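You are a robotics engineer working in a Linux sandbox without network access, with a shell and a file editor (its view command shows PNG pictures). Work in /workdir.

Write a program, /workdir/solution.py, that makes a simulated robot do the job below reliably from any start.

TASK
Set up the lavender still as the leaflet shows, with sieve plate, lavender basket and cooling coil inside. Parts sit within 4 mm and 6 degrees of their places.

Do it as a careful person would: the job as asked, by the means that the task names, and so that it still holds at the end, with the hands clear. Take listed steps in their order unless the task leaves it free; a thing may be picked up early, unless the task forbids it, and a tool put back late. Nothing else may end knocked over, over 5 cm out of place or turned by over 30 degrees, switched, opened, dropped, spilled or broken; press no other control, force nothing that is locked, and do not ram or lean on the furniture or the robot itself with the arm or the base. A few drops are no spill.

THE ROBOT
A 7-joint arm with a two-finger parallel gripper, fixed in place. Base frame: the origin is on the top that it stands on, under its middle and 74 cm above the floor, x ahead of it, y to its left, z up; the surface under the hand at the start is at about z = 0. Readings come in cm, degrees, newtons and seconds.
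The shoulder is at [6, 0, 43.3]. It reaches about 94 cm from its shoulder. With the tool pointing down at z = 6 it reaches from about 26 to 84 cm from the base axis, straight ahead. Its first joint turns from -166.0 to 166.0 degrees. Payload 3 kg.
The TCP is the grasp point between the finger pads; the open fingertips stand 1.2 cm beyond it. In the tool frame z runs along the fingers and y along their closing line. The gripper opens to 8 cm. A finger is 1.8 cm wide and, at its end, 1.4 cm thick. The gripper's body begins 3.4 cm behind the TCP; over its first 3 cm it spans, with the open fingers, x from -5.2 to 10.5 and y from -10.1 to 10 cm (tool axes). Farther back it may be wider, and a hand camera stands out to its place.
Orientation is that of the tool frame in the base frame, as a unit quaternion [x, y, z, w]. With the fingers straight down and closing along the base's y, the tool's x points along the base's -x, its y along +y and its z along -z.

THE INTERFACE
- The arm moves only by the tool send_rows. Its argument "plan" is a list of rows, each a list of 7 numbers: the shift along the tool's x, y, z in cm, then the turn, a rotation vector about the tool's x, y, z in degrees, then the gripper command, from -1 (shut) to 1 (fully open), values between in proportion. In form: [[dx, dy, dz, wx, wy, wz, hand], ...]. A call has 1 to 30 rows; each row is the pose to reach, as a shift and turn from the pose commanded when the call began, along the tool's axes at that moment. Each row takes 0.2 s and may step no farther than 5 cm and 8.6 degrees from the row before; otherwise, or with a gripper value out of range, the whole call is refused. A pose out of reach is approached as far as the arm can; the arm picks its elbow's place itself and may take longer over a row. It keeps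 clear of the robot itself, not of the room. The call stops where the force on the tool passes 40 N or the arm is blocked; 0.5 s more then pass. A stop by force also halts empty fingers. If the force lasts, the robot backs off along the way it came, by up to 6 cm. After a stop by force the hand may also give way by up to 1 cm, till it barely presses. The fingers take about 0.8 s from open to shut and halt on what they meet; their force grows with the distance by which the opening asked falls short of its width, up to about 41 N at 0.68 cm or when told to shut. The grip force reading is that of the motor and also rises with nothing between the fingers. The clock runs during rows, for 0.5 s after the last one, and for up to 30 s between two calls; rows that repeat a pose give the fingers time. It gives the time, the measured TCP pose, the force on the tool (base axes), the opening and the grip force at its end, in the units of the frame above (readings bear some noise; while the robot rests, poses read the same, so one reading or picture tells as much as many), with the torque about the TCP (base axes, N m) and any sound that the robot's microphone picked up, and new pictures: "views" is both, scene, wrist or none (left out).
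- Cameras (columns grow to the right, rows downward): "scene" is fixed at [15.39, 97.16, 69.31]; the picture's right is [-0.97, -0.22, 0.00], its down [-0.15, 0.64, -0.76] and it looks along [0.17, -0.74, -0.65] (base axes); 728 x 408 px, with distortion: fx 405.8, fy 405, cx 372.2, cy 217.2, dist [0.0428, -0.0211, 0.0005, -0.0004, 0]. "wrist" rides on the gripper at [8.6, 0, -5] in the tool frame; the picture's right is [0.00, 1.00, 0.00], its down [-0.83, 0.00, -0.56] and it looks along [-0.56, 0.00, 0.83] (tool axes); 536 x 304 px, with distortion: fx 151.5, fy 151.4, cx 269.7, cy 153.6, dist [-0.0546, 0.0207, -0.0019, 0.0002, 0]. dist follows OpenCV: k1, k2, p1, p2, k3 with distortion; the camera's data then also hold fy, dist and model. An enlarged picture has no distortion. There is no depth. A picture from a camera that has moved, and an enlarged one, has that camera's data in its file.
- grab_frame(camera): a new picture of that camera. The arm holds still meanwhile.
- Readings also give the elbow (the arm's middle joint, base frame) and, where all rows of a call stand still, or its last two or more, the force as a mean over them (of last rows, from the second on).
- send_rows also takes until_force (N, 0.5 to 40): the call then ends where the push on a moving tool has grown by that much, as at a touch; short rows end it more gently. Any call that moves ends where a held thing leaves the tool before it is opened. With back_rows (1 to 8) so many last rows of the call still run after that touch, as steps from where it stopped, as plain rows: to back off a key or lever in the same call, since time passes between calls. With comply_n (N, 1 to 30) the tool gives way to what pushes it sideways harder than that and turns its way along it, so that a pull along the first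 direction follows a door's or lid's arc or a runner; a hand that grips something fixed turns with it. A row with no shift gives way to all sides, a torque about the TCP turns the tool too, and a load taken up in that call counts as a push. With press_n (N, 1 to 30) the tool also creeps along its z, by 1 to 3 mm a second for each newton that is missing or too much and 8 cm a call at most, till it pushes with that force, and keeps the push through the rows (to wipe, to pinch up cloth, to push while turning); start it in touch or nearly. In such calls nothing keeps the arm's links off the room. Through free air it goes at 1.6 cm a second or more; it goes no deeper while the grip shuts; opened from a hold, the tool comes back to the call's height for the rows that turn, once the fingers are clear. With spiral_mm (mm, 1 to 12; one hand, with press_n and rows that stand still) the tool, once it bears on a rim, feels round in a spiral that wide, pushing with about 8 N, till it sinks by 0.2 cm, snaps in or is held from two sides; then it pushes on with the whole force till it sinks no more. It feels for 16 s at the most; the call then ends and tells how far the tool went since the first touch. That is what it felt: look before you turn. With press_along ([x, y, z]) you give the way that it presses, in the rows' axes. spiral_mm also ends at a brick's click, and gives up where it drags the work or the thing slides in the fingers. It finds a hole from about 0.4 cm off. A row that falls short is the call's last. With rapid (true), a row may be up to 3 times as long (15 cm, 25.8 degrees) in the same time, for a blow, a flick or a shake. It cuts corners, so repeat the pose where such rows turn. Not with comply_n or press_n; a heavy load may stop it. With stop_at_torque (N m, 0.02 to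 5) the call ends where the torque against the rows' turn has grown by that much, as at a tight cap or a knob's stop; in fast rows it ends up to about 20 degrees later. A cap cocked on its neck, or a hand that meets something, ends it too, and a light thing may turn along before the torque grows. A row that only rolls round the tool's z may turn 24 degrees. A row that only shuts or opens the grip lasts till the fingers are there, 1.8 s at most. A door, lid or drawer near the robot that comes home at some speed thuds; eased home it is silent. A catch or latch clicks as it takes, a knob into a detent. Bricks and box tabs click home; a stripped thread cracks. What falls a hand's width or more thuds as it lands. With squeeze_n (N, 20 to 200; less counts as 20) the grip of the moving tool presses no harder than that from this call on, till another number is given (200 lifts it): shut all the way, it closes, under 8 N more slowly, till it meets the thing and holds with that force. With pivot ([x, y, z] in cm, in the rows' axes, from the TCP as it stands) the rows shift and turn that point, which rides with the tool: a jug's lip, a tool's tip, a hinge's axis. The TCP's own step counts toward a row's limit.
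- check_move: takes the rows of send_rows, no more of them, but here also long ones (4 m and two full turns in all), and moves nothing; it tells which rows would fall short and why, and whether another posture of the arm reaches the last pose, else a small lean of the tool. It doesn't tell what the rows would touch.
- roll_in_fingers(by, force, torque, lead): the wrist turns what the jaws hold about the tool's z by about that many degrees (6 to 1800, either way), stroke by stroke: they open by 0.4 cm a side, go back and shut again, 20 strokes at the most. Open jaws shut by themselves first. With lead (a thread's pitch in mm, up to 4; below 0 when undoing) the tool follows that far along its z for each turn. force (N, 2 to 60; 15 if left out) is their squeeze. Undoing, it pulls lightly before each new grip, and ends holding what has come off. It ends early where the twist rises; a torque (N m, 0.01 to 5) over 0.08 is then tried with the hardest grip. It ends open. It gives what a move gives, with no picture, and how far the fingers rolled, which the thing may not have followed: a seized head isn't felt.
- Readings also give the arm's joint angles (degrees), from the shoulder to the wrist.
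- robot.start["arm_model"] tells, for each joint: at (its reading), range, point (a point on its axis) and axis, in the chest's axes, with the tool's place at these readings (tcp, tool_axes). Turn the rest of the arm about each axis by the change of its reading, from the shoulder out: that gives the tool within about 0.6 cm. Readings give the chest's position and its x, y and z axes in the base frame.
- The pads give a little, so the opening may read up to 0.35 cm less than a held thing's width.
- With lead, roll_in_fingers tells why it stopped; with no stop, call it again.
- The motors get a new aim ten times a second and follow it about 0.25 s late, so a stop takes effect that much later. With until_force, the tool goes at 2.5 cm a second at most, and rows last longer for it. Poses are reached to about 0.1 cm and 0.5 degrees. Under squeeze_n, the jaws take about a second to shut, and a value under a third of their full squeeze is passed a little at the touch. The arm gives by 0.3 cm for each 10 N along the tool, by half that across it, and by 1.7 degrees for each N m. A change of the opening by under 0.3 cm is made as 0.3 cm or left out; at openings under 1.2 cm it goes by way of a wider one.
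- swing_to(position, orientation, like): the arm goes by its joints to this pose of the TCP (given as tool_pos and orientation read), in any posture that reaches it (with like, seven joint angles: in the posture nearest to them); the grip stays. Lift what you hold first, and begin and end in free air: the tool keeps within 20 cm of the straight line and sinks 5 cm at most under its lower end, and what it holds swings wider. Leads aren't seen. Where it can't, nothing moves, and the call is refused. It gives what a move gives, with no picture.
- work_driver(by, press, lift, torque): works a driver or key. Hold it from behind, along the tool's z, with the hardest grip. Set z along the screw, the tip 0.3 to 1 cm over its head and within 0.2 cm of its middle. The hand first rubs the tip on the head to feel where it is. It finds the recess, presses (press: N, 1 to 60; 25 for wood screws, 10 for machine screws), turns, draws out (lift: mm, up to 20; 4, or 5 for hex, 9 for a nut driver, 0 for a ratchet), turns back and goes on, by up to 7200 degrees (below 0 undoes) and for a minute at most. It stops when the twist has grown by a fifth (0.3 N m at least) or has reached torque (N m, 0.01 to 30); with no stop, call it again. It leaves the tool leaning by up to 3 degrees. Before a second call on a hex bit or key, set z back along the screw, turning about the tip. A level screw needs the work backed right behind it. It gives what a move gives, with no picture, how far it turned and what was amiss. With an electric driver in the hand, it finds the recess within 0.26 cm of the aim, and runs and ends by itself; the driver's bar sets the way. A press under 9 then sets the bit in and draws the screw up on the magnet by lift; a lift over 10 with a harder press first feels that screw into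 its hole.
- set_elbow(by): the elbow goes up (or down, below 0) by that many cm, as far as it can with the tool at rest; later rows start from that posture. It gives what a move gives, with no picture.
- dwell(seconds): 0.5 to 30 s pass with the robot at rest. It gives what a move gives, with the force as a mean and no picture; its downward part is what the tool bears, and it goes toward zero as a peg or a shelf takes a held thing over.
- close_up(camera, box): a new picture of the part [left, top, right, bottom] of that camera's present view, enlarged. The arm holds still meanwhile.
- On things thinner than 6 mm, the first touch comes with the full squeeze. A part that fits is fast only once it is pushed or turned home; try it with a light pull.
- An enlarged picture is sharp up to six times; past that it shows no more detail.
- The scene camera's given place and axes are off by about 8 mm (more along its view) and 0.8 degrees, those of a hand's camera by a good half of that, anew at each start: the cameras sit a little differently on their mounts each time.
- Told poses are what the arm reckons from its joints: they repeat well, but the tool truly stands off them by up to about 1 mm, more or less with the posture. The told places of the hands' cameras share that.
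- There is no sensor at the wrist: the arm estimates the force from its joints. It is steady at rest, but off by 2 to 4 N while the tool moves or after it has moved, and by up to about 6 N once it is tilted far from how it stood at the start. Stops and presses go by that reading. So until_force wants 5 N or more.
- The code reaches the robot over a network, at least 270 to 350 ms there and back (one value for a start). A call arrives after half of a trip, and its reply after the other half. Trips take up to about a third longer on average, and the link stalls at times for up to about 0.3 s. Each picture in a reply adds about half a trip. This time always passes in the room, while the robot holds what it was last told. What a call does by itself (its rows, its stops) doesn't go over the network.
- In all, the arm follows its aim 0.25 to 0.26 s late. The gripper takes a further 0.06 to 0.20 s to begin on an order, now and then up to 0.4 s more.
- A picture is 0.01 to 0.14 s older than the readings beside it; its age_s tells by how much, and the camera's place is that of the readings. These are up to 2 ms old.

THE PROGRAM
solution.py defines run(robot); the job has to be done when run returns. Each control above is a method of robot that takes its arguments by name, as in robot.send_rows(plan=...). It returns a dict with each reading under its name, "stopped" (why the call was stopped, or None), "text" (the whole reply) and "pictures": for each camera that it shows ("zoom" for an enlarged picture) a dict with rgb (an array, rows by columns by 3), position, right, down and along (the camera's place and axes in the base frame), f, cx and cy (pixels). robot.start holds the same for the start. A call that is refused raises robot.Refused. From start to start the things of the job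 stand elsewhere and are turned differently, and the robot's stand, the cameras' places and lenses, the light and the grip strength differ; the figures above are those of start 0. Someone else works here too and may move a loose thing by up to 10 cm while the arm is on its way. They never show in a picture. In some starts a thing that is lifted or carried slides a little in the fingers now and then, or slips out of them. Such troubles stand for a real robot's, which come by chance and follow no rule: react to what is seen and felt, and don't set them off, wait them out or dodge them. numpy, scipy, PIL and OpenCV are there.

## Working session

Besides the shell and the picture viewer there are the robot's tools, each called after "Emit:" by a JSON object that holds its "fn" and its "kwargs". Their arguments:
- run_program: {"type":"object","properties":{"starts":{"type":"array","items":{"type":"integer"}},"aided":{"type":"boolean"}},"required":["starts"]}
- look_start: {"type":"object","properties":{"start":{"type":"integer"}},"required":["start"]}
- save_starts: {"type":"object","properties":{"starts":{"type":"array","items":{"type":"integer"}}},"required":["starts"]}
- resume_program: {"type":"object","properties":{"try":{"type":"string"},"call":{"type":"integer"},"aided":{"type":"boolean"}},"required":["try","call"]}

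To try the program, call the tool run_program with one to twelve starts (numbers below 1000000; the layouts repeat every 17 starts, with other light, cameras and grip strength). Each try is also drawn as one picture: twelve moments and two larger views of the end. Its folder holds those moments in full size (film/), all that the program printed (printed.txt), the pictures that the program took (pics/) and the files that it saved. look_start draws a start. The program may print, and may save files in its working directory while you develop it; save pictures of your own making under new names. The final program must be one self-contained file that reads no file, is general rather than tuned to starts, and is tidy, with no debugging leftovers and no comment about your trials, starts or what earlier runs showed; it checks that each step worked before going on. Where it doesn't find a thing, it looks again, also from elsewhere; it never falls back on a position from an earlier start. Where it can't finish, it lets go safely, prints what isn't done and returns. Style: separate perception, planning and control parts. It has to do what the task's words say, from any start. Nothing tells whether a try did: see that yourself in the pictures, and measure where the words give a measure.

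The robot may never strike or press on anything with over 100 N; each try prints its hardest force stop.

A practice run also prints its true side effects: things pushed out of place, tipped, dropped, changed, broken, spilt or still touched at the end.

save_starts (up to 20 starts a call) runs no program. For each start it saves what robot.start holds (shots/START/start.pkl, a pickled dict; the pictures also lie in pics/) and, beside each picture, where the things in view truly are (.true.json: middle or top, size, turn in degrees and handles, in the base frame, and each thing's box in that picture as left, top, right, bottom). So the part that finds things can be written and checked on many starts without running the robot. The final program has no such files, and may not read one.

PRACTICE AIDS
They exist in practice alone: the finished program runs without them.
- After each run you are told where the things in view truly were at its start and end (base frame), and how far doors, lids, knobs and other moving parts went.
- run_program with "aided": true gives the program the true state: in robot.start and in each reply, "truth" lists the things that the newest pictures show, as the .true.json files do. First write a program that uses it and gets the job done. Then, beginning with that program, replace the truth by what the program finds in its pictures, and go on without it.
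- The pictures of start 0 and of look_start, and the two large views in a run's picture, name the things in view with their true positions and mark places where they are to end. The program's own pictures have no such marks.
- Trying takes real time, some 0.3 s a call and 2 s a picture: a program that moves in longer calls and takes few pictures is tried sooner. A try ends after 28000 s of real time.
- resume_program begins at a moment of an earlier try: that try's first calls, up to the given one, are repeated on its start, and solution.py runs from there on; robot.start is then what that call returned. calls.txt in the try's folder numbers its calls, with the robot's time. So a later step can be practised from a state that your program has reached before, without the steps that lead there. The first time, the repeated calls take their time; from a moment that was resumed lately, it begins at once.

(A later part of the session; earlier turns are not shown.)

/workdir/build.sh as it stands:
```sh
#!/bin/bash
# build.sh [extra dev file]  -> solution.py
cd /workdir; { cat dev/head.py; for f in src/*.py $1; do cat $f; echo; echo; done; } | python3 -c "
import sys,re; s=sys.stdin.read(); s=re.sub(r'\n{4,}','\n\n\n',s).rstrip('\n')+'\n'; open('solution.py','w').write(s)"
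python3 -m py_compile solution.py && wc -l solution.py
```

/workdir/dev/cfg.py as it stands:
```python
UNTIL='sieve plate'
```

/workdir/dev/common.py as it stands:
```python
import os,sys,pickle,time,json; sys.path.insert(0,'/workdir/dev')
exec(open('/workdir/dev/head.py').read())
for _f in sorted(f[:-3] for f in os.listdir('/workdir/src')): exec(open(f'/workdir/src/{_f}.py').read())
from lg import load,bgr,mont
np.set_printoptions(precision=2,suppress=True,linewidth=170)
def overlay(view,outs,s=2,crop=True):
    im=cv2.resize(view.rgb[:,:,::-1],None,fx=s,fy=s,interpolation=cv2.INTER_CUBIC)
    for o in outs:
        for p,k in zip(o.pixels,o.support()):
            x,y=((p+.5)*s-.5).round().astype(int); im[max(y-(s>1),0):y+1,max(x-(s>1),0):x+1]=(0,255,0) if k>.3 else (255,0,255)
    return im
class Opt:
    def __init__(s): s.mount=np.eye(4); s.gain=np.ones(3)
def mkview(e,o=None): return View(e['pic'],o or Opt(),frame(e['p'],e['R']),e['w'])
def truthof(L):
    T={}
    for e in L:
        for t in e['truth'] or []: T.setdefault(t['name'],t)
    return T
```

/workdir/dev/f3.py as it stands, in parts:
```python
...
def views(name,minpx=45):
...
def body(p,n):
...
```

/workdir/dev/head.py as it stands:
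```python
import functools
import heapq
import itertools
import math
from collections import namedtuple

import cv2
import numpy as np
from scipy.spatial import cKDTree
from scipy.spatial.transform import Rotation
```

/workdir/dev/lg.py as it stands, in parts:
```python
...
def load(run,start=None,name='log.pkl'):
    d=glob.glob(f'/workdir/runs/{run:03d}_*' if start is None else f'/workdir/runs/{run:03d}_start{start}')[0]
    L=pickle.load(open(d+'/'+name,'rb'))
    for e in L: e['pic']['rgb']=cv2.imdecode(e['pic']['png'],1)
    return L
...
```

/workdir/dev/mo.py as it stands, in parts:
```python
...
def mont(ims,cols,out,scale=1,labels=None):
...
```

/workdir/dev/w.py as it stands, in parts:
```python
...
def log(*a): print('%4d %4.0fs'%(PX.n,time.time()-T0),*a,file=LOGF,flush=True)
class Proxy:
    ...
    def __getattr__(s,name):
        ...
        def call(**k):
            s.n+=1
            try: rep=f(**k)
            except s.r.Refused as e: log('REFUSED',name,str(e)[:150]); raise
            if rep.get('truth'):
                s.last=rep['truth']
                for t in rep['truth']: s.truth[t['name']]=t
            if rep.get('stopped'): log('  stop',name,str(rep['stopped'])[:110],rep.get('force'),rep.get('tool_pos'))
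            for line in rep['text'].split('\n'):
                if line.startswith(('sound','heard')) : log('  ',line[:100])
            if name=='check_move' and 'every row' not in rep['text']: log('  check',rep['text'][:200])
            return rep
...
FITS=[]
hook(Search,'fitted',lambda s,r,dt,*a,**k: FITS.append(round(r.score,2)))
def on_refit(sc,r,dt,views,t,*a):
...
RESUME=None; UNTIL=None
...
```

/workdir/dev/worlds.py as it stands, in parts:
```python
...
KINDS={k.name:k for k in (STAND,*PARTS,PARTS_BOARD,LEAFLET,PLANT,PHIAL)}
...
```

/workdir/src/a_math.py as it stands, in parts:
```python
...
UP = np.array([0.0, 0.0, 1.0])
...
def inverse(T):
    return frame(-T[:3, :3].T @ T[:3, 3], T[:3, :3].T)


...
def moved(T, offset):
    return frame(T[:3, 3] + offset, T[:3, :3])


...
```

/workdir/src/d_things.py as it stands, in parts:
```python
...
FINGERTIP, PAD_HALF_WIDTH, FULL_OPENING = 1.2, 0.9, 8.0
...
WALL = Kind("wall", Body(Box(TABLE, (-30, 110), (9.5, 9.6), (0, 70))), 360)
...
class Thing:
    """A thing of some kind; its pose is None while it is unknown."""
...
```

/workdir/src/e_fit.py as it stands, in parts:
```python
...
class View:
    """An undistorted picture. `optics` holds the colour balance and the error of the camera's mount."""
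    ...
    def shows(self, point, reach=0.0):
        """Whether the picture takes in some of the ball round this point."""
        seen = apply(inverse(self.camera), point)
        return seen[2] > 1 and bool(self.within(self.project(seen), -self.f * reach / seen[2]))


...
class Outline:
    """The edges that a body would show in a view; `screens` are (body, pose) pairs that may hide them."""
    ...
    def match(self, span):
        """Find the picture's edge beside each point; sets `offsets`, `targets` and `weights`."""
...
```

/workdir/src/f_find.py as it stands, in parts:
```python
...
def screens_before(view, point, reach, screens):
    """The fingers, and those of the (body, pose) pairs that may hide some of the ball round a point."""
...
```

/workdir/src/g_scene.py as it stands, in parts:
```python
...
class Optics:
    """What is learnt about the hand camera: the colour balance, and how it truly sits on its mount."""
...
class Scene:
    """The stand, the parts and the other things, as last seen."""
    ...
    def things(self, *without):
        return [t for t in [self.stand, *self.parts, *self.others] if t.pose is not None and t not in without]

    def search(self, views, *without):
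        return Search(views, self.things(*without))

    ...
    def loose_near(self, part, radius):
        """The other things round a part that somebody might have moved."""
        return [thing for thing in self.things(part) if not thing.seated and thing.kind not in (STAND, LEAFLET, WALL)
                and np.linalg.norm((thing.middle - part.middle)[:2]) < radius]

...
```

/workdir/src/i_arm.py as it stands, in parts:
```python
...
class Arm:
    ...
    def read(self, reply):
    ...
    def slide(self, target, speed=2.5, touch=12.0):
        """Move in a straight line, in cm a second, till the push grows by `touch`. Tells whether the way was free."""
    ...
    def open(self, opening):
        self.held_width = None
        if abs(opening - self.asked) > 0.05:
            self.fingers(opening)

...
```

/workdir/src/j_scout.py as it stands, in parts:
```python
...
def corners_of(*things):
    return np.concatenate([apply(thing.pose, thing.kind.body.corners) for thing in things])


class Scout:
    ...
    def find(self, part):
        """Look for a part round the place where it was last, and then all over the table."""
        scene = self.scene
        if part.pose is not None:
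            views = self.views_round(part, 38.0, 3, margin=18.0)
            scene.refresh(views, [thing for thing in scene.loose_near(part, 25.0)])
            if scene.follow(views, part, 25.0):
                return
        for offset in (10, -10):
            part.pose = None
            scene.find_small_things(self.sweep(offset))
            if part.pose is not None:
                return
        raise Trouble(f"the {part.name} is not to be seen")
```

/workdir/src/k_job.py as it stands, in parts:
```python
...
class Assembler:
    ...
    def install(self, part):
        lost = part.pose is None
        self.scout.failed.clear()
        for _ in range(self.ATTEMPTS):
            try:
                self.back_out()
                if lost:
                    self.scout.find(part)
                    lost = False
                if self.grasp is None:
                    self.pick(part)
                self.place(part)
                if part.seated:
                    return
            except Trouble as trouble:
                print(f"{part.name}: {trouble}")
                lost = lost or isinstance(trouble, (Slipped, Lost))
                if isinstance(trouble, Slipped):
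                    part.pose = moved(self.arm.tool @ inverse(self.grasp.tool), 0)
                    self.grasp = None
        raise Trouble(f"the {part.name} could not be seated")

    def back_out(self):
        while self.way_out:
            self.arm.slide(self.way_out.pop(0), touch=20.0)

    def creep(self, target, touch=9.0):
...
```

```bash
cd /workdir && cat runs/015_start10/log.txt | cut -c1-210
```

```text
  44   95s survey mount [0.16 0.22 0.75] [-0.12  0.03  0.47] missing []
  44   95s      stand [35.07  8.08  6.8 ] err[0.07 0.18 0.1 ] tilt 0.1/0 yaw-0.4
  44   95s      spirit burner [42.27 58.61  2.25] err[ 0.07  0.11 -0.05] tilt 0.0/0
  44   95s      large ring [26.79 38.07  0.51] err[-0.91  0.77  0.01] tilt 0.0/0 yaw0.2
  44   95s      boiler [43.26 35.73  3.9 ] err[0.06 0.13 0.  ] tilt 0.0/0
  44   95s      sieve plate [11.12 30.03  1.2 ] err[0.02 0.13 0.  ] tilt 0.0/0
  44   95s      short column [39.6  48.7   3.75] err[-0.1  -0.3  -0.05] tilt 0.0/0
  44   95s      lavender basket [24.04 52.45  3.55] err[ 0.04  0.05 -0.05] tilt 0.0/0
  44   95s      onion dome [30.65 24.74  3.51] err[0.05 0.14 0.01] tilt 0.0/0
  44   95s      blue flask [ 20.12 -12.32   2.6 ] err[0.02 0.18 0.  ] tilt 0.0/0
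  44   95s      funnel [ 32.98 -39.32   1.8 ] err[-0.02  0.08  0.  ] tilt 0.0/0
  44   95s      small ring [ 29.01 -16.21   0.51] err[-0.99  0.79  0.01] tilt 0.0/0 yaw-0.3
  44   95s      tall cooler [ 15.25 -28.23   5.  ] err[-0.05  0.17 -0.  ] tilt 0.0/0
  44   95s      cooling coil [ 42.75 -13.34   7.  ] err[-0.05  0.06  0.  ] tilt 0.0/0
  44   95s      swan neck [ 48.84 -21.17   5.67] err[-0.06  0.03 -0.03] tilt 0.0/0 yaw0.1
  44   95s      thermometer [ 31.51 -30.24   1.4 ] err[0.11 0.16 0.  ] tilt 0.0/0
  44   95s      parts board [ 45.36 -20.69   2.93] err[-0.04  0.11  0.03] tilt 0.0/0 yaw-0.1
  44   95s      leaflet [58.88 43.06 13.48] err[-2.02  0.06  0.18] tilt 0.1/0 yaw-0.0
  44   95s      wall [70.52  3.16 35.11] -
  44   95s      oil phial [64.54 -3.9   4.  ] err[0.04 0.1  0.  ] tilt 0.0/0
  44   95s      oil phial [66.57  8.03  4.  ] err[ 2.07 12.03  0.  ] tilt 0.0/0
  44   95s      oil phial [67.54  2.6   4.  ] err[3.04 6.6  0.  ] tilt 0.0/0
  44   95s      lavender plant [ 63.49 -25.87   5.15] err[ -0.21  -0.37 -10.75] tilt 0.0/0
  44   95s      lavender plant [ 62.18 -45.79   5.15] err[ -1.52 -20.29 -10.75] tilt 0.0/0
  44   95s ===== spirit burner
  44   96s  plan spirit burner c2.6(0.6 0.5) grasp [0.   0.   4.38] w 1.2 tilts 0 0 open 3.2 2.4 depth 0.0 0.8 1s
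  48  101s     refit boiler s0.50 err[0.04 0.03 0.  ] tilt 0.0/0
  48  101s     refit short column s0.51 err[-0.23 -0.29 -0.05] tilt 0.0/0
  48  101s     refit lavender basket s0.48 err[ 0.04  0.05 -0.05] tilt 0.0/0
  49  102s     refit spirit burner s0.65 err[-0.02  0.12 -0.04] tilt 0.0/0
  52  104s     refit spirit burner s0.44 err[-0.07  0.11 -0.04] tilt 0.0/0
  60  113s   held [np.float64(0.58)] shift [-0.14  0.11  0.21] [-0.2  1.3 -0. ] err[-0.    0.13  0.18] tilt 1.4/0  w1.07 F [ 0.5 -0.1 -1.9]
  60  113s  insert spirit burner c0.8 [42.04  8.77  2.18] tilt 1 [  15.   18.   -1.  158.    5.    4. -145.]
  64  119s     refit stand s0.49 err[0.1  0.21 0.18] tilt 0.1/0 yaw-0.4
  64  119s   held [np.float64(0.64), np.float64(0.49), np.float64(0.49)] shift [0.01 0.15 0.28] [-0.5  1.   0.1] err[0.06 0.16 0.2 ] tilt 1.4/0 toseat [-0.02  0.19  5.93] 1.3 w1.07 F [ 0.6  0.4 -0.1]
  71  125s     refit stand s0.33 err[0.12 0.22 0.17] tilt 0.0/0 yaw-0.5
  71  125s   held [np.float64(0.6), np.float64(0.33), np.float64(0.11)] shift [0.04 0.12 0.15] [-0.5 -0.9  0.1] err[0.12 0.17 0.13] tilt 1.6/1 toseat [ 0.07 -0.02  1.38] 1.6 w1.07 F [ 0.6 -0.2 -0.4]
  74  128s     refit stand s0.25 err[0.1  0.21 0.18] tilt 0.1/0 yaw-0.5
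  74  128s   held [np.float64(0.58), np.float64(0.25), np.float64(0.13)] shift [-0.01  0.1   0.17] [-0.5 -0.8  0.1] err[0.05 0.16 0.24] tilt 0.2/1 toseat [-0.02 -0.01  1.54] 0.2 w1.07 F [ 1.1  0.  -1.2]
  75  130s   stop send_rows stopped in row 7: the force on the tool changed by as much as was asked; the commanded pose now lies on the ro [0.7, -0.9, 1.2] [42.03, 8.64, 6.65]
  76  131s     refit stand s0.34 err[0.09 0.19 0.18] tilt 0.1/0 yaw-0.4
  76  131s   held [np.float64(0.55), np.float64(0.34), np.float64(0.12)] shift [0.03 0.13 0.19] [-0.5 -0.9  0.1] err[0.06 0.15 0.2 ] tilt 0.3/1 toseat [ 0.01 -0.03  0.21] 0.4 w1.07 F [ 0.7 -0.9  1.2]
  80  134s     refit stand s0.51 err[0.11 0.18 0.15] tilt 0.0/0 yaw-0.4
  80  134s     refit spirit burner s0.64 err[0.13 0.12 0.25] tilt 0.9/0
  80  134s ===== large ring
  80  134s  plan large ring c2.1(0.5 0.1) grasp [ 0.   -4.6   1.38] w 1.2000000000000002 tilts 0 0 open 3.2 2.4000000000000004 depth 0.0 1.45 0s
  83  137s     refit boiler s0.60 err[0.33 0.09 0.01] tilt 0.0/0
  83  137s     refit sieve plate s0.73 err[-0.2  0.   0. ] tilt 0.0/0
  83  137s     refit onion dome s0.55 err[-0.06  0.12  0.01] tilt 0.0/0
  84  138s     refit large ring s0.49 err[-0.9   0.69  0.03] tilt 0.0/0 yaw0.1
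  87  141s     refit large ring s0.45 err[-0.89  0.74  0.11] tilt 0.1/0 yaw0.3
  95  152s   held [np.float64(0.49), np.float64(0.49), np.float64(0.28), np.float64(0.24), np.float64(0.25)] shift [-0.1   0.04  0.1 ] [-0.  -0.2  0.2] err[0.01 0.15 0.21] tilt 0.1/0 yaw-0.2  w1.26 F [-0.2  0.1
  95  152s  insert large ring c0.3 [42.07  8.76  8.12] tilt 0 [  19.   13.    1.  158.   -1.    9. -164.]
  97  157s     refit stand s0.46 err[0.08 0.22 0.18] tilt 0.0/0 yaw-0.5
  97  157s   held [np.float64(0.38), np.float64(0.38), np.float64(0.19), np.float64(0.22), np.float64(0.14), np.float64(0.46), np.float64(0.46)] shift [-0.04  0.18  0.16] [-0.   0.2 -0.1] err[0.   0.1  0.32] ti
 104  163s     refit stand s0.37 err[0.12 0.2  0.18] tilt 0.1/0 yaw-0.5
 104  163s   held [np.float64(0.34), np.float64(0.16), np.float64(0.34), np.float64(0.16), np.float64(0.12), np.float64(0.37), np.float64(0.1)] shift [-0.06  0.18  0.14] [ 0.2 -0.  -0.1] err[0.07 0.14 0.25] til
 105  166s   stop send_rows stopped in row 10: the force on the tool changed by as much as was asked; the commanded pose now lies on the r [1.1, -1.1, -0.1] [41.55, 13.17, 9.51]
 106  168s     refit stand s0.34 err[0.06 0.18 0.17] tilt 0.2/0 yaw-0.3
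 106  168s   held [np.float64(0.34), np.float64(0.14), np.float64(0.11), np.float64(0.34), np.float64(0.14), np.float64(0.34), np.float64(0.07)] shift [-0.03  0.21  0.1 ] [0.2 0.1 0. ] err[0.05 0.12 0.24] tilt 
 110  172s     refit stand s0.43 err[0.1  0.2  0.17] tilt 0.1/0 yaw-0.5
 110  172s     refit large ring s0.43 err[0.06 0.11 0.19] tilt 0.3/0 yaw-0.2
 110  172s ===== boiler
 110  172s  plan boiler c0.4(0.2 0.1) grasp [0.   0.   7.18] w 5.8 tilts 0 0 open 7.8 7.0 depth 0.0 0.8 0s
 113  175s     refit short column s0.43 err[-0.23 -0.29 -0.05] tilt 0.0/0
 113  175s     refit onion dome s0.57 err[-0.06  0.16  0.01] tilt 0.0/0
 114  175s     refit boiler s0.45 err[-0.04  0.14  0.04] tilt 0.0/0
 117  178s     refit boiler s0.60 err[-0.01  0.15  0.15] tilt 0.0/0
 125  187s   held [np.float64(0.6)] shift [0.01 0.12 0.04] [ 0.2 -0.1 -0. ] err[0.03 0.14 0.24] tilt 0.3/0  w5.74 F [ 0.3 -0.6 -5.1]
 125  187s  insert boiler c0.3 [42.    8.79  8.34] tilt 0 [  13.   -2.    0.  162.    0.   20. -162.]
 127  190s     refit large ring s0.37 err[0.05 0.14 0.14] tilt 0.1/0 yaw-0.5
 127  190s   held [np.float64(0.65), np.float64(0.37), np.float64(0.37)] shift [0.05 0.19 0.08] [ 0.2 -0.2  0. ] err[0.1  0.21 0.22] tilt 0.1/0 toseat [-0.09  0.1   5.88] 0.2 w5.74 F [ 1.9  2.5 -3.3]
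 134  198s     refit large ring s0.28 err[0.06 0.14 0.13] tilt 0.1/0 yaw-0.6
 134  198s   held [np.float64(0.62), np.float64(0.28), np.float64(0.07)] shift [0.05 0.15 0.09] [ 0.3 -0.2  0. ] err[0.06 0.12 0.24] tilt 0.4/0 toseat [0.07 0.03 1.5 ] 0.3 w5.74 F [ 1.6 -0.8 -1.8]
 135  202s   stop send_rows stopped in row 7: the force on the tool changed by as much as was asked; the commanded pose now lies on the ro [1.3, 0.6, 0.3] [41.99, 8.64, 15.43]
 136  203s     refit large ring s0.27 err[0.06 0.13 0.12] tilt 0.1/0 yaw-0.5
 136  203s   held [np.float64(0.64), np.float64(0.27), np.float64(0.05)] shift [0.02 0.16 0.09] [ 0.2 -0.7  0. ] err[0.1  0.1  0.24] tilt 0.2/0 toseat [ 0.01 -0.    0.01] 0.3 w5.74 F [1.3 0.6 0.3]
 140  207s     refit large ring s0.24 err[0.05 0.13 0.12] tilt 0.2/0 yaw-0.4
 140  207s     refit boiler s0.57 err[0.09 0.09 0.2 ] tilt 0.6/0
```

```bash
cd /workdir
sed -i 's/FITS.append(round(r.score,2))/FITS.append(int(100*r.score))/' dev/w.py
python3 - <<'E'
p='/workdir/dev/w.py'; s=open(p).read()
s=s.replace("log('  stop',name,str(rep['stopped'])[:110],rep.get('force'),rep.get('tool_pos'))","log('  stop',name,str(rep['stopped']).replace('the force on the tool changed by as much as was asked','touch')[:60 if 'as was asked' not in str(rep['stopped']) else 26],rep.get('force'),rep.get('tool_pos'))")
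open(p,'w').write(s)
E
cat > dev/sum.sh <<'E'
#!/bin/bash
# sum.sh RUN [START] : the notable lines of a run's log
for d in /workdir/runs/$(printf %03d $1)_start$2*; do echo "## $(basename $d)"; grep -E '!!|FOLLOW|FIND|PARK|REFUSED|check|posture off|sound|heard|survey' $d/log.txt | cut -c1-170; tail -1 $d/log.txt | cut -c1-12; done
E
chmod +x dev/sum.sh; echo "" > dev/cfg.py; ./build.sh dev/w.py
```

```text
2025 solution.py
```

Emit:
{"fn": "run_program", "kwargs": {"starts": [10], "aided": true}}

```text
start 10: the program ran to its end; ended at 156 s after 94 calls; force stops 0; side effects: none; picture: runs/016_start10/film.png
truly, at the start (base frame, cm): still stand middle [35.0, 7.9, 6.7], turned -174.0 degrees; spirit burner middle [42.2, 58.5, 2.3], turned -177.0 degrees; large ring middle [27.7, 37.3, 0.5], turned -93.0 degrees; boiler middle [43.2, 35.6, 3.9], turned -72.0 degrees; sieve plate middle [11.1, 29.9, 1.2], turned 82.0 degrees; short column middle [39.7, 49.0, 3.8], turned 30.0 degrees; lavender basket middle [24.0, 52.4, 3.6], turned 125.0 degrees; onion dome middle [30.6, 24.6, 3.5], turned -117.0 degrees; blue flask middle [20.1, -12.5, 2.6], turned -66.0 degrees; funnel middle [33.0, -39.4, 1.8], turned -149.0 degrees; small ring middle [30.0, -17.0, 0.5], turned -95.0 degrees; tall cooler middle [15.3, -28.4, 5.0], turned -75.0 degrees; cooling coil middle [42.8, -13.4, 7.0], turned -97.0 degrees; swan neck middle [48.9, -21.2, 5.7], turned -97.0 degrees; thermometer middle [31.4, -30.4, 1.4], turned 70.0 degrees; leaflet middle [60.9, 43.0, 13.3], turned -90.0 degrees
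truly, at the end (base frame, cm): still stand middle [35.0, 7.9, 6.7], turned -174.0 degrees; spirit burner middle [42.0, 8.7, 4.5], turned 124.0 degrees; large ring middle [25.8, 37.6, 0.5], turned -92.0 degrees; boiler middle [43.2, 35.6, 3.9], turned -72.0 degrees; sieve plate middle [11.1, 29.9, 1.2], turned 82.0 degrees; short column middle [39.7, 49.0, 3.8], turned 30.0 degrees; lavender basket middle [24.0, 52.4, 3.6], turned 125.0 degrees; onion dome middle [30.6, 24.6, 3.5], turned -117.0 degrees; blue flask middle [20.1, -12.5, 2.6], turned -66.0 degrees; small ring middle [30.0, -17.0, 0.5], turned -95.0 degrees; tall cooler middle [15.3, -28.4, 5.0], turned -75.0 degrees; cooling coil middle [42.8, -13.4, 7.0], turned -97.0 degrees; swan neck middle [48.9, -21.2, 5.7], turned -97.0 degrees; leaflet middle [60.9, 43.0, 13.3], turned -90.0 degrees
large ring: the part has left the fingers
large ring: there is no free way for the arm
large ring: there is no free way for the arm
large ring: there is no free way for the arm
large ring: there is no free way for the arm
large ring: there is no free way for the arm
large ring: there is no free way for the arm
Stopped: the large ring could not be seated
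Not done: ['large ring', 'boiler', 'sieve plate', 'short column', 'lavender basket', 'onion dome', 'blue flask', 'funnel', 'small ring', 'tall cooler', 'cooling coil', 'swan neck', 'thermometer']
```

```bash
cd /workdir && grep -A14 '===== large' runs/016_start10/log.txt | cut -c1-210; sed -n '84,94p' runs/016_start10/calls.txt; sed -n '84,97p' runs/015_start10/calls.txt
```

```text
  80  101s ===== large ring
  80  101s  plan large ring c2.1(0.5 0.1) grasp [ 0.   -4.6   1.38] w 1.2000000000000002 tilts 0 0 open 3.2 2.4000000000000004 depth 0.0 1.45 0s
  83  104s     refit boiler s0.60 err[0.39 0.07 0.01] tilt 0.0/0
  83  104s     refit sieve plate s0.73 err[-0.16 -0.05  0.  ] tilt 0.0/0
  83  104s     refit onion dome s0.52 err[0.01 0.1  0.01] tilt 0.0/0
  84  104s     refit large ring s0.49 err[-0.86  0.66  0.02] tilt 0.0/0 yaw0.2
  87  107s     refit large ring s0.46 err[-0.87  0.74  0.11] tilt 0.1/0 yaw0.4
  94  114s   stop send_rows stopped in row 8: the held thing left the tool; the commande [0.2, -1.5, 0.6] [22.56, 37.67, 8.03]
  94  114s !! large ring: the part has left the fingers
  94  114s  FIND large ring
  94  114s !! large ring: there is no free way for the arm
  94  114s  FIND large ring
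  94  115s !! large ring: there is no free way for the arm
  94  115s  FIND large ring
  94  115s !! large ring: there is no free way for the arm
84 139.7 s close_up
85 140.3 s check_move
86 145.3 s send_rows
87 145.6 s close_up
88 146.3 s check_move
89 147.3 s send_rows
90 147.7 s check_move
91 149.7 s send_rows
92 151.1 s send_rows
93 153.2 s send_rows
94 155.4 s send_rows
84 151.4 s close_up
85 152.0 s check_move
86 156.8 s send_rows
87 157.2 s close_up
88 157.9 s check_move
89 159.0 s send_rows
90 159.3 s check_move
91 161.6 s send_rows
92 163.1 s send_rows
93 165.3 s send_rows
94 170.4 s send_rows
95 170.8 s close_up
96 174.1 s swing_to
97 174.4 s close_up
```

```bash
cd /workdir && python3 - <<'E'
p='/workdir/src/k_job.py'; s=open(p).read()
s=s.replace('''                    part.pose = moved(self.arm.tool @ inverse(self.grasp.tool), 0)
                    self.grasp = None
''','''                    part.pose, self.grasp = self.arm.tool @ inverse(self.grasp.tool), None
                    part.pose = moved(part.pose, -UP * corners_of(part)[:, 2].min())
''')
s=s.replace('''            self.arm.slide(self.way_out.pop(0), touch=20.0)
''','''            self.arm.slide(self.way_out[0], touch=20.0)
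            self.way_out.pop(0)
''')
open(p,'w').write(s)
p='/workdir/src/j_scout.py'; s=open(p).read()
s=s.replace('''        scene = self.scene
        if part.pose is not None:
''','''        scene = self.scene
        self.arm.open(FULL_OPENING)
        if part.pose is not None:
''')
s=s.replace('''[thing for thing in scene.loose_near(part, 25.0)]''','''scene.loose_near(part, 25.0)''')
open(p,'w').write(s)
E
./build.sh dev/w.py
```

```text
2027 solution.py
```

Emit:
{"fn": "run_program", "kwargs": {"starts": [10], "aided": true}}

```text
start 10: the program ran to its end; ended at 516 s after 347 calls; force stops 0; side effects: still flask is still touched; picture: runs/017_start10/film.png
truly, at the start (base frame, cm): still stand middle [35.0, 7.9, 6.7], turned -174.0 degrees; spirit burner middle [42.2, 58.5, 2.3], turned -177.0 degrees; large ring middle [27.7, 37.3, 0.5], turned -93.0 degrees; boiler middle [43.2, 35.6, 3.9], turned -72.0 degrees; sieve plate middle [11.1, 29.9, 1.2], turned 82.0 degrees; short column middle [39.7, 49.0, 3.8], turned 30.0 degrees; lavender basket middle [24.0, 52.4, 3.6], turned 125.0 degrees; onion dome middle [30.6, 24.6, 3.5], turned -117.0 degrees; blue flask middle [20.1, -12.5, 2.6], turned -66.0 degrees; funnel middle [33.0, -39.4, 1.8], turned -149.0 degrees; small ring middle [30.0, -17.0, 0.5], turned -95.0 degrees; tall cooler middle [15.3, -28.4, 5.0], turned -75.0 degrees; cooling coil middle [42.8, -13.4, 7.0], turned -97.0 degrees; swan neck middle [48.9, -21.2, 5.7], turned -97.0 degrees; thermometer middle [31.4, -30.4, 1.4], turned 70.0 degrees; leaflet middle [60.9, 43.0, 13.3], turned -90.0 degrees
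truly, at the end (base frame, cm): still stand middle [35.0, 7.9, 6.7], turned -174.0 degrees; spirit burner middle [42.0, 8.6, 4.5], turned 127.0 degrees; large ring middle [42.1, 8.0, 8.5], turned -174.0 degrees; boiler middle [42.0, 8.6, 12.0], turned -105.0 degrees; short column middle [42.0, 8.6, 18.6], turned -14.0 degrees; onion dome middle [42.0, 8.6, 24.8], turned -149.0 degrees; blue flask middle [20.2, -12.4, 10.6], turned -66.0 degrees; small ring middle [30.0, -17.0, 0.5], turned -95.0 degrees; tall cooler middle [15.3, -28.4, 5.0], turned -75.0 degrees; cooling coil middle [42.8, -13.4, 7.0], turned -97.0 degrees; swan neck middle [48.9, -21.2, 5.7], turned -97.0 degrees; thermometer middle [31.4, -30.4, 1.4], turned 70.0 degrees; parts board middle [45.4, -20.8, 2.9], turned -97.0 degrees
large ring: it stopped 1.2 cm short of its seat
sieve plate: the part has left the fingers
blue flask: there is no free way for the arm
blue flask: there is no free way for the arm
blue flask: there is no free way for the arm
blue flask: there is no free way for the arm
blue flask: there is no free way for the arm
blue flask: there is no free way for the arm
blue flask: there is no free way for the arm
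Stopped: the blue flask could not be seated
Not done: ['blue flask', 'funnel', 'small ring', 'tall cooler', 'cooling coil', 'swan neck', 'thermometer']
```

```bash
cd /workdir && sed -n '/===== large/,/===== boiler/p;/===== sieve/,$p' runs/017_start10/log.txt | grep -v 'refit.*0.0/0$' | cut -c1-200 | head -90
```

```text
  80  102s ===== large ring
  80  102s  plan large ring c2.1(0.5 0.1) grasp [ 0.   -4.6   1.38] w 1.2000000000000002 tilts 0 0 open 3.2 2.4000000000000004 depth 0.0 1.45 0s
  84  105s     refit large ring s0.51 err[-0.88  0.68  0.02] tilt 0.0/0 yaw0.2
  87  109s     refit large ring s0.46 err[-0.88  0.74  0.1 ] tilt 0.1/0 yaw0.4
  95  120s   held [47, 47, 28, 22, 21] shift [-0.05 -0.01  0.13] [-0.4 -0.3  0.4] err[0.1  0.15 0.17] tilt 0.3/0 yaw-0.2  w1.26 F [ 0.9 -1.3 -3.2]
  95  120s  insert large ring c0.3 [42.05  8.74  8.11] tilt 0 [  19.   13.    1.  158.   -1.    9. -165.]
  97  123s     refit stand s0.44 err[0.11 0.16 0.17] tilt 0.1/0 yaw-0.3
  97  123s   held [26, 38, 30, 18, 14, 43, 43] shift [ 0.21  0.14 -0.06] [-1.9 -0.   2.1] err[0.01 0.09 0.22] tilt 1.9/2 yaw0.1 toseat [-0.06  0.12  5.19] 3.0 w1.22 F [ 0.3 -1.3 -0.8]
 104  129s     refit stand s0.40 err[0.12 0.15 0.17] tilt 0.2/0 yaw-0.4
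 104  129s   held [32, 13, 32, 16, 14, 40, 39] shift [ 0.15  0.12 -0.11] [-1.4 -0.1  2.1] err[0.06 0.11 0.23] tilt 0.3/0 yaw-0.3 toseat [ 0.   -0.05  2.09] 0.5 w1.22 F [ 1.3 -0.7 -2.8]
 105  131s   stop send_rows stopped in row 6: touch; t [0.6, -0.7, -3.1] [41.8, 13.18, 10.85]
 106  132s     refit stand s0.37 err[0.11 0.11 0.19] tilt 0.3/0 yaw-0.3
 106  132s   held [34, 13, 14, 11, 34, 36, 8] shift [ 0.16  0.1  -0.11] [-1.4  0.1  2.1] err[0.05 0.11 0.28] tilt 0.2/0 yaw-0.3 toseat [ 0.01 -0.02  1.23] 0.4 w1.22 F [ 0.6 -0.7 -3.1]
 106  132s !! large ring: it stopped 1.2 cm short of its seat
 109  136s   held [40, 40, 26, 19, 14] shift [ 0.2   0.13 -0.07] [-1.8 -0.1  2.1] err[-0.02  0.1   0.25] tilt 0.1/0 yaw-0.3  w1.22 F [ 0.7  0.8 -2.2]
 109  136s  insert large ring c0.1 [42.07  8.7   8.15] tilt 2 [  19.   13.    1.  158.    0.    9. -166.]
 111  138s     refit stand s0.43 err[0.12 0.17 0.19] tilt 0.2/0 yaw-0.4
 111  138s   held [40, 40, 33, 18, 13, 43, 42] shift [ 0.17  0.09 -0.08] [-1.9  0.   2.3] err[0.07 0.09 0.22] tilt 2.0/2 yaw0.2 toseat [-0.01  0.13  5.29] 3.2 w1.22 F [ 0.9  0.4 -2.4]
 118  143s     refit stand s0.39 err[0.06 0.16 0.19] tilt 0.3/0 yaw-0.4
 118  143s   held [34, 15, 34, 9, 9, 38, 38] shift [ 0.19  0.13 -0.1 ] [-1.6 -0.   2.1] err[-0.01  0.07  0.2 ] tilt 0.3/0 yaw-0.4 toseat [-0.01  0.    2.25] 0.5 w1.22 F [-0.4  0.1 -0.8]
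 119  146s   stop send_rows stopped in row 10: touch;  [1.1, 0.3, -1.3] [41.77, 13.25, 9.7]
 120  147s     refit stand s0.33 err[0.09 0.11 0.17] tilt 0.3/0 yaw-0.1
 120  147s   held [31, 23, 31, 9, 8, 33, 8] shift [ 0.16  0.11 -0.09] [-1.2  0.   2.4] err[0.02 0.1  0.25] tilt 0.3/0 yaw-0.3 toseat [-0.01  0.04  0.12] 0.5 w1.22 F [ 1.1  0.3 -1.3]
 124  151s     refit stand s0.44 err[0.12 0.16 0.18] tilt 0.2/0 yaw-0.3
 124  151s     refit large ring s0.44 err[0.04 0.07 0.21] tilt 0.2/0 yaw-0.1
 124  151s ===== boiler
 154  184s ===== sieve plate
 154  185s  plan sieve plate c5.5(0.6 4.5) grasp [0.   0.   2.14] w 1.2 tilts 8 8 open 3.2 1.7999999999999998 depth 0.0 1.6 1s
 170  201s   held [54] shift [-0.22  0.06  0.41] [ 0.1 -0.7 -0. ] err[0.06 0.11 0.3 ] tilt 0.6/0  w1.07 F [-0.2 -0.8 -0.3]
 170  201s  PARK sieve plate c0.1 [12.67 38.99  0.  ] tilt 9 [  75.   29.    4.  147.    4.   13. -165.]
 172  203s   held [54] shift [-0.28  0.07  0.47] [ 0.4 -0.1 -0. ] err[0.06 0.12 0.29] tilt 0.5/1  w1.07 F [ 0.8 -0.2  1.7]
 176  206s   stop send_rows stopped in row 6: the held thing left the tool; the commande [-0.4, 0.2, 1.9] [12.64, 38.61, 5.6]
 176  206s !! sieve plate: the part has left the fingers
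 177  207s  FIND sieve plate
 186  218s   FOLLOW sieve plate True [13.06 39.14  1.44] err[0.05 0.15 0.23] tilt 0.7/0 4s
 186  220s  plan sieve plate c5.1(0.3 3.5) grasp [0.   0.   2.93] w 1.2 tilts 1 0 open 3.2 1.7999999999999998 depth 0.0 1.6 1s
 190  224s     refit sieve plate s0.71 err[-0.    0.14  0.24] tilt 0.7/0
 193  226s     refit sieve plate s0.66 err[0.02 0.18 0.24] tilt 0.7/0
 201  233s   held [49, 39, 42, 42, 49] shift [-0.04  0.1   0.14] [ 0.1 -0.3 -0. ] err[0.   0.16 0.38] tilt 0.8/1  w1.00 F [-0.8 -0.2  0.1]
 201  234s  insert sieve plate c3.5 [42.07  8.7  14.53] tilt 0 [  13.   -5.    1.  162.    1.   24. -113.]
 204  237s     refit boiler s0.43 err[0.07 0.13 0.23] tilt 0.2/0
 204  237s   held [49, 39, 31, 36, 27, 43, 10] shift [ 0.02  0.06 -0.02] [-0.2  3.4 -0. ] err[-0.04  0.26  0.16] tilt 3.7/0 toseat [-0.01  0.15  5.6 ] 3.5 w1.00 F [ 0.2  2.3 -1.1]
 211  242s     refit boiler s0.54 err[0.04 0.15 0.24] tilt 0.2/0
 211  242s   held [52, 53] shift [-0.01  0.08  0.03] [-0.2  2.9 -0. ] err[0.02 0.14 0.33] tilt 0.6/4 toseat [ 0.08 -0.11  2.3 ] 0.7 w1.04 F [1.2 0.6 0.7]
 212  245s   stop send_rows stopped in row 11: touch;  [-1.5, 0.6, 2.0] [42.02, 8.68, 17.49]
 213  246s     refit boiler s0.57 err[0.09 0.1  0.24] tilt 0.2/0
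 213  246s   held [45, 25, 22, 22, 24, 57] shift [-0.02  0.1   0.01] [-0.  7. -0.] err[-0.02  0.21  0.2 ] tilt 4.7/0 toseat [-0.11  0.22  0.04] 4.6 w1.00 F [-1.5  0.6  2. ]
 217  250s     refit boiler s0.48 err[0.09 0.08 0.23] tilt 0.2/0
 217  250s     refit sieve plate s0.58 err[0.02 0.12 0.23] tilt 2.1/0
 217  250s ===== short column
 217  250s  plan short column c0.6(0.4 0.2) grasp [0.   0.   6.08] w 5.7 tilts 0 0 open 7.7 6.9 depth 0.0 1.0 0s
 233  264s   held [46, 46, 23, 27, 38] shift [0.12 0.07 0.02] [-0.8 -1.3  0. ] err[-0.09  0.15 -0.06] tilt 1.2/1  w5.70 F [ 1.3  0.5 -1.3]
 233  264s  insert short column c0.5 [42.08  8.67 15.13] tilt 1 [  20.  -13.   -7.  161.   -3.   32. -110.]
 236  268s     refit boiler s0.53 err[0.13 0.08 0.23] tilt 0.2/0
 236  268s   held [46, 42, 26, 25, 37, 52] shift [0.2  0.06 0.03] [-0.7 -1.2  0. ] err[-0.05  0.2  -0.08] tilt 1.6/0 toseat [0.02 0.11 6.03] 1.5 w5.70 F [ 1.5 -1.  -0.9]
 243  275s     refit boiler s0.45 err[0.1  0.15 0.24] tilt 0.2/0
 243  275s   held [44, 41, 29, 27, 27, 44, 8] shift [0.21 0.04 0.06] [-0.8 -1.4  0. ] err[-0.05  0.19 -0.06] tilt 0.6/1 toseat [ 0.08 -0.15  1.65] 0.5 w5.70 F [ 0.6 -0.6 -0.7]
 246  277s     refit boiler s0.46 err[0.1  0.13 0.24] tilt 0.2/0
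 246  277s   held [41, 40, 25, 34, 23, 45, 10] shift [0.24 0.06 0.08] [ 0.  -2.3  0. ] err[0.02 0.19 0.04] tilt 0.9/2 toseat [0.03 0.02 1.75] 1.1 w5.70 F [ 0.9  1.8 -2.8]
 249  280s     refit boiler s0.45 err[0.09 0.12 0.24] tilt 0.2/0
 249  280s   held [39, 39, 34, 26, 28, 44, 9] shift [0.24 0.06 0.09] [ 0.2 -2.3  0. ] err[-0.03  0.16 -0.01] tilt 0.1/2 toseat [-0.   -0.05  1.7 ] 0.3 w5.70 F [-0.6 -0.1 -1.3]
 251  284s     refit boiler s0.43 err[0.07 0.13 0.25] tilt 0.2/0
 251  284s   held [35, 33, 32, 26, 24, 43, 11] shift [0.2  0.04 0.1 ] [ 0.  -2.4  0. ] err[-0.05  0.21  0.03] tilt 0.2/2 toseat [-0.01 -0.02 -0.07] 0.1 w5.70 F [ 0.5 -1.3  0.3]
 255  287s     refit boiler s0.38 err[0.09 0.1  0.24] tilt 0.2/0
 255  287s     refit short column s0.53 err[0.04 0.15 0.12] tilt 0.5/0
 255  287s ===== lavender basket
 255  288s  plan lavender basket c3.3(0.5 2.1) grasp [0.   0.   7.18] w 1.2 tilts 0 0 open 3.2 2.4 depth 0.0 5.55 1s
 271  301s   held [49, 48, 49, 49, 33] shift [-0.01  0.1   0.25] [-0.5 -0.7 -0.4] err[0.01 0.09 0.13] tilt 0.9/1  w1.07 F [ 0.6 -0.6 -0.5]
 271  301s  insert lavender basket c2.4 [42.03  8.75 17.09] tilt 1 [  15.  -23.   -1.  158.   -1.   45. -112.]
 274  306s     refit short column s0.50 err[0.07 0.1  0.29] tilt 0.2/0
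 274  306s   held [44, 46, 45, 45, 31, 48, 49] shift [-0.01  0.05  0.27] [ 0.8 -0.9 -0.3] err[0.08 0.07 0.25] tilt 0.9/0 toseat [0.01 0.11 9.82] 1.0 w1.07 F [ 0.4 -0.6 -1.6]
 281  312s     refit short column s0.44 err[0.06 0.1  0.29] tilt 0.2/0
 281  312s   held [41, 40, 41, 25, 39, 43, 10] shift [0.02 0.09 0.33] [ 0.4 -0.8 -0.3] err[0.09 0.07 0.22] tilt 0.7/1 toseat [0.06 0.11 6.3 ] 0.5 w1.07 F [-0.2 -0.5  0.7]
 284  317s     refit short column s0.44 err[0.06 0.12 0.26] tilt 0.2/0
 284  317s   held [47, 16, 16, 21, 17, 44, 9] shift [-0.03  0.08  0.3 ] [ 0.2  1.5 -0.3] err[0.07 0.16 0.22] tilt 2.6/1 toseat [-0.17  0.18  1.25] 2.5 w1.07 F [ 0.7 -1.1  0.8]
 287  319s     refit short column s0.45 err[0.07 0.15 0.25] tilt 0.2/0
 287  319s   held [49, 16, 12, 14, 14, 45, 9] shift [-0.06  0.09  0.34] [ 0.   2.4 -0.3] err[0.05 0.12 0.23] tilt 0.9/1 toseat [-0.03  0.03  1.25] 0.7 w1.07 F [ 0.5 -0.8 -0.6]
 288  322s   stop send_rows stopped in row 6: touch; t [0.5, -0.9, 1.7] [41.96, 8.66, 24.3]
 289  323s     refit short column s0.53 err[0.04 0.18 0.24] tilt 0.2/0
 289  323s   held [30, 15, 19, 21, 25, 53] shift [0.12 0.11 0.2 ] [-0.2  5.7 -0.3] err[-0.11  0.44  0.13] tilt 3.7/1 toseat [-0.26  0.45  0.31] 3.6 w1.07 F [ 0.5 -0.9  1.7]
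 293  328s     refit short column s0.47 err[0.09 0.13 0.23] tilt 0.2/0
 293  328s     refit lavender basket s0.38 err[-0.07  0.36 -0.17] tilt 1.4/0
 293  328s ===== onion dome
 293  328s  plan onion dome c0.4(0.4 0.0) grasp [0.   0.   6.58] w 2.15 tilts 0 0 open 4.15 3.3499999999999996 depth 0.0 1.0 0s
 308  341s   held [64] shift [-0.11  0.12  0.17] [-0.1  0.8 -0. ] err[-0.01  0.07  0.23] tilt 0.9/0  w2.11 F [ 0.7 -0.6 -3.1]
 308  341s  insert onion dome c0.4 [42.08  8.72 21.58] tilt 1 [  15.  -24.   -1.  158.   -0.   46. -112.]
 311  345s     refit short column s0.41 err[0.07 0.22 0.24] tilt 0.2/0
 311  345s   held [65, 41, 9] shift [0.01 0.14 0.25] [0.1 0.5 0. ] err[0.03 0.18 0.25] tilt 0.7/0 toseat [0.06 0.   6.17] 0.6 w2.11 F [ 1.4 -1.2 -1.7]
 318  351s     refit short column s0.41 err[0.04 0.22 0.24] tilt 0.2/0
 318  351s   held [64, 40, 14] shift [-0.02  0.1   0.15] [0.1 0.2 0. ] err[0.04 0.08 0.18] tilt 0.2/0 toseat [ 0.02 -0.02  1.6 ] 0.1 w2.11 F [ 1.2 -1.2 -1.6]
```

```bash
cd /workdir && cat > dev/vv.py <<'E'
from worlds import *
KINDS['wall']=WALL
def views_of(run,start=''):
    d=glob.glob(f'/workdir/runs/{run:03d}_start{start}*')[0]; return pickle.load(open(d+'/views.pkl','rb'))
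def view_of(e,o=None):
    if o is None: o=Optics(); o.mount,o.gain=e['mount'],e['gain']
    T=e['told']; pic=dict(rgb=cv2.imdecode(e['png'],1),right=T[:3,0],down=T[:3,1],along=T[:3,2],position=T[:3,3],f=e['f'],cx=e['centre'][0],cy=e['centre'][1])
    return View(pic,o,e['tool'],e['opening'])
def scene_of(snap,o=None):
    sc=Scene(o or Optics())
    for n,p,*seated in snap:
        if n in sc.named: sc.named[n].pose=p; sc.named[n].seated=bool(seated and seated[0])
        else: sc.others.append(Thing(KINDS[n],p))
    return sc
def draw(e,names,key='after',s=2):
    v=view_of(e); sc=scene_of(e[key]); outs=[]
    for t in sc.things():
        if any(n in t.name for n in names) and v.shows(t.middle,t.kind.body.reach):
            outs.append(Outline(v,v.camera,t.kind.body,t.pose,screens_before(v,t.middle,t.kind.body.reach,sc.search([v],t).screens)).match(2))
    return overlay(v,outs,s)
if __name__=='__main__':
    run,start=(sys.argv[1].split(':')+[''])[:2]; V={e['n']:e for e in views_of(int(run),start)}
    ns=[int(x) for x in sys.argv[3:]]; names=sys.argv[2].split(',')
    mont([draw(V[n],names) for n in ns],2 if len(ns)>1 else 1,'/workdir/v/a.png',1 if len(ns)<3 else 0.9,ns)
E
cd dev; OMP_NUM_THREADS=1 python3 vv.py 17 sieve,column,basket,boiler 204 213 246 281 284 289
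```

```text
(no output)
```

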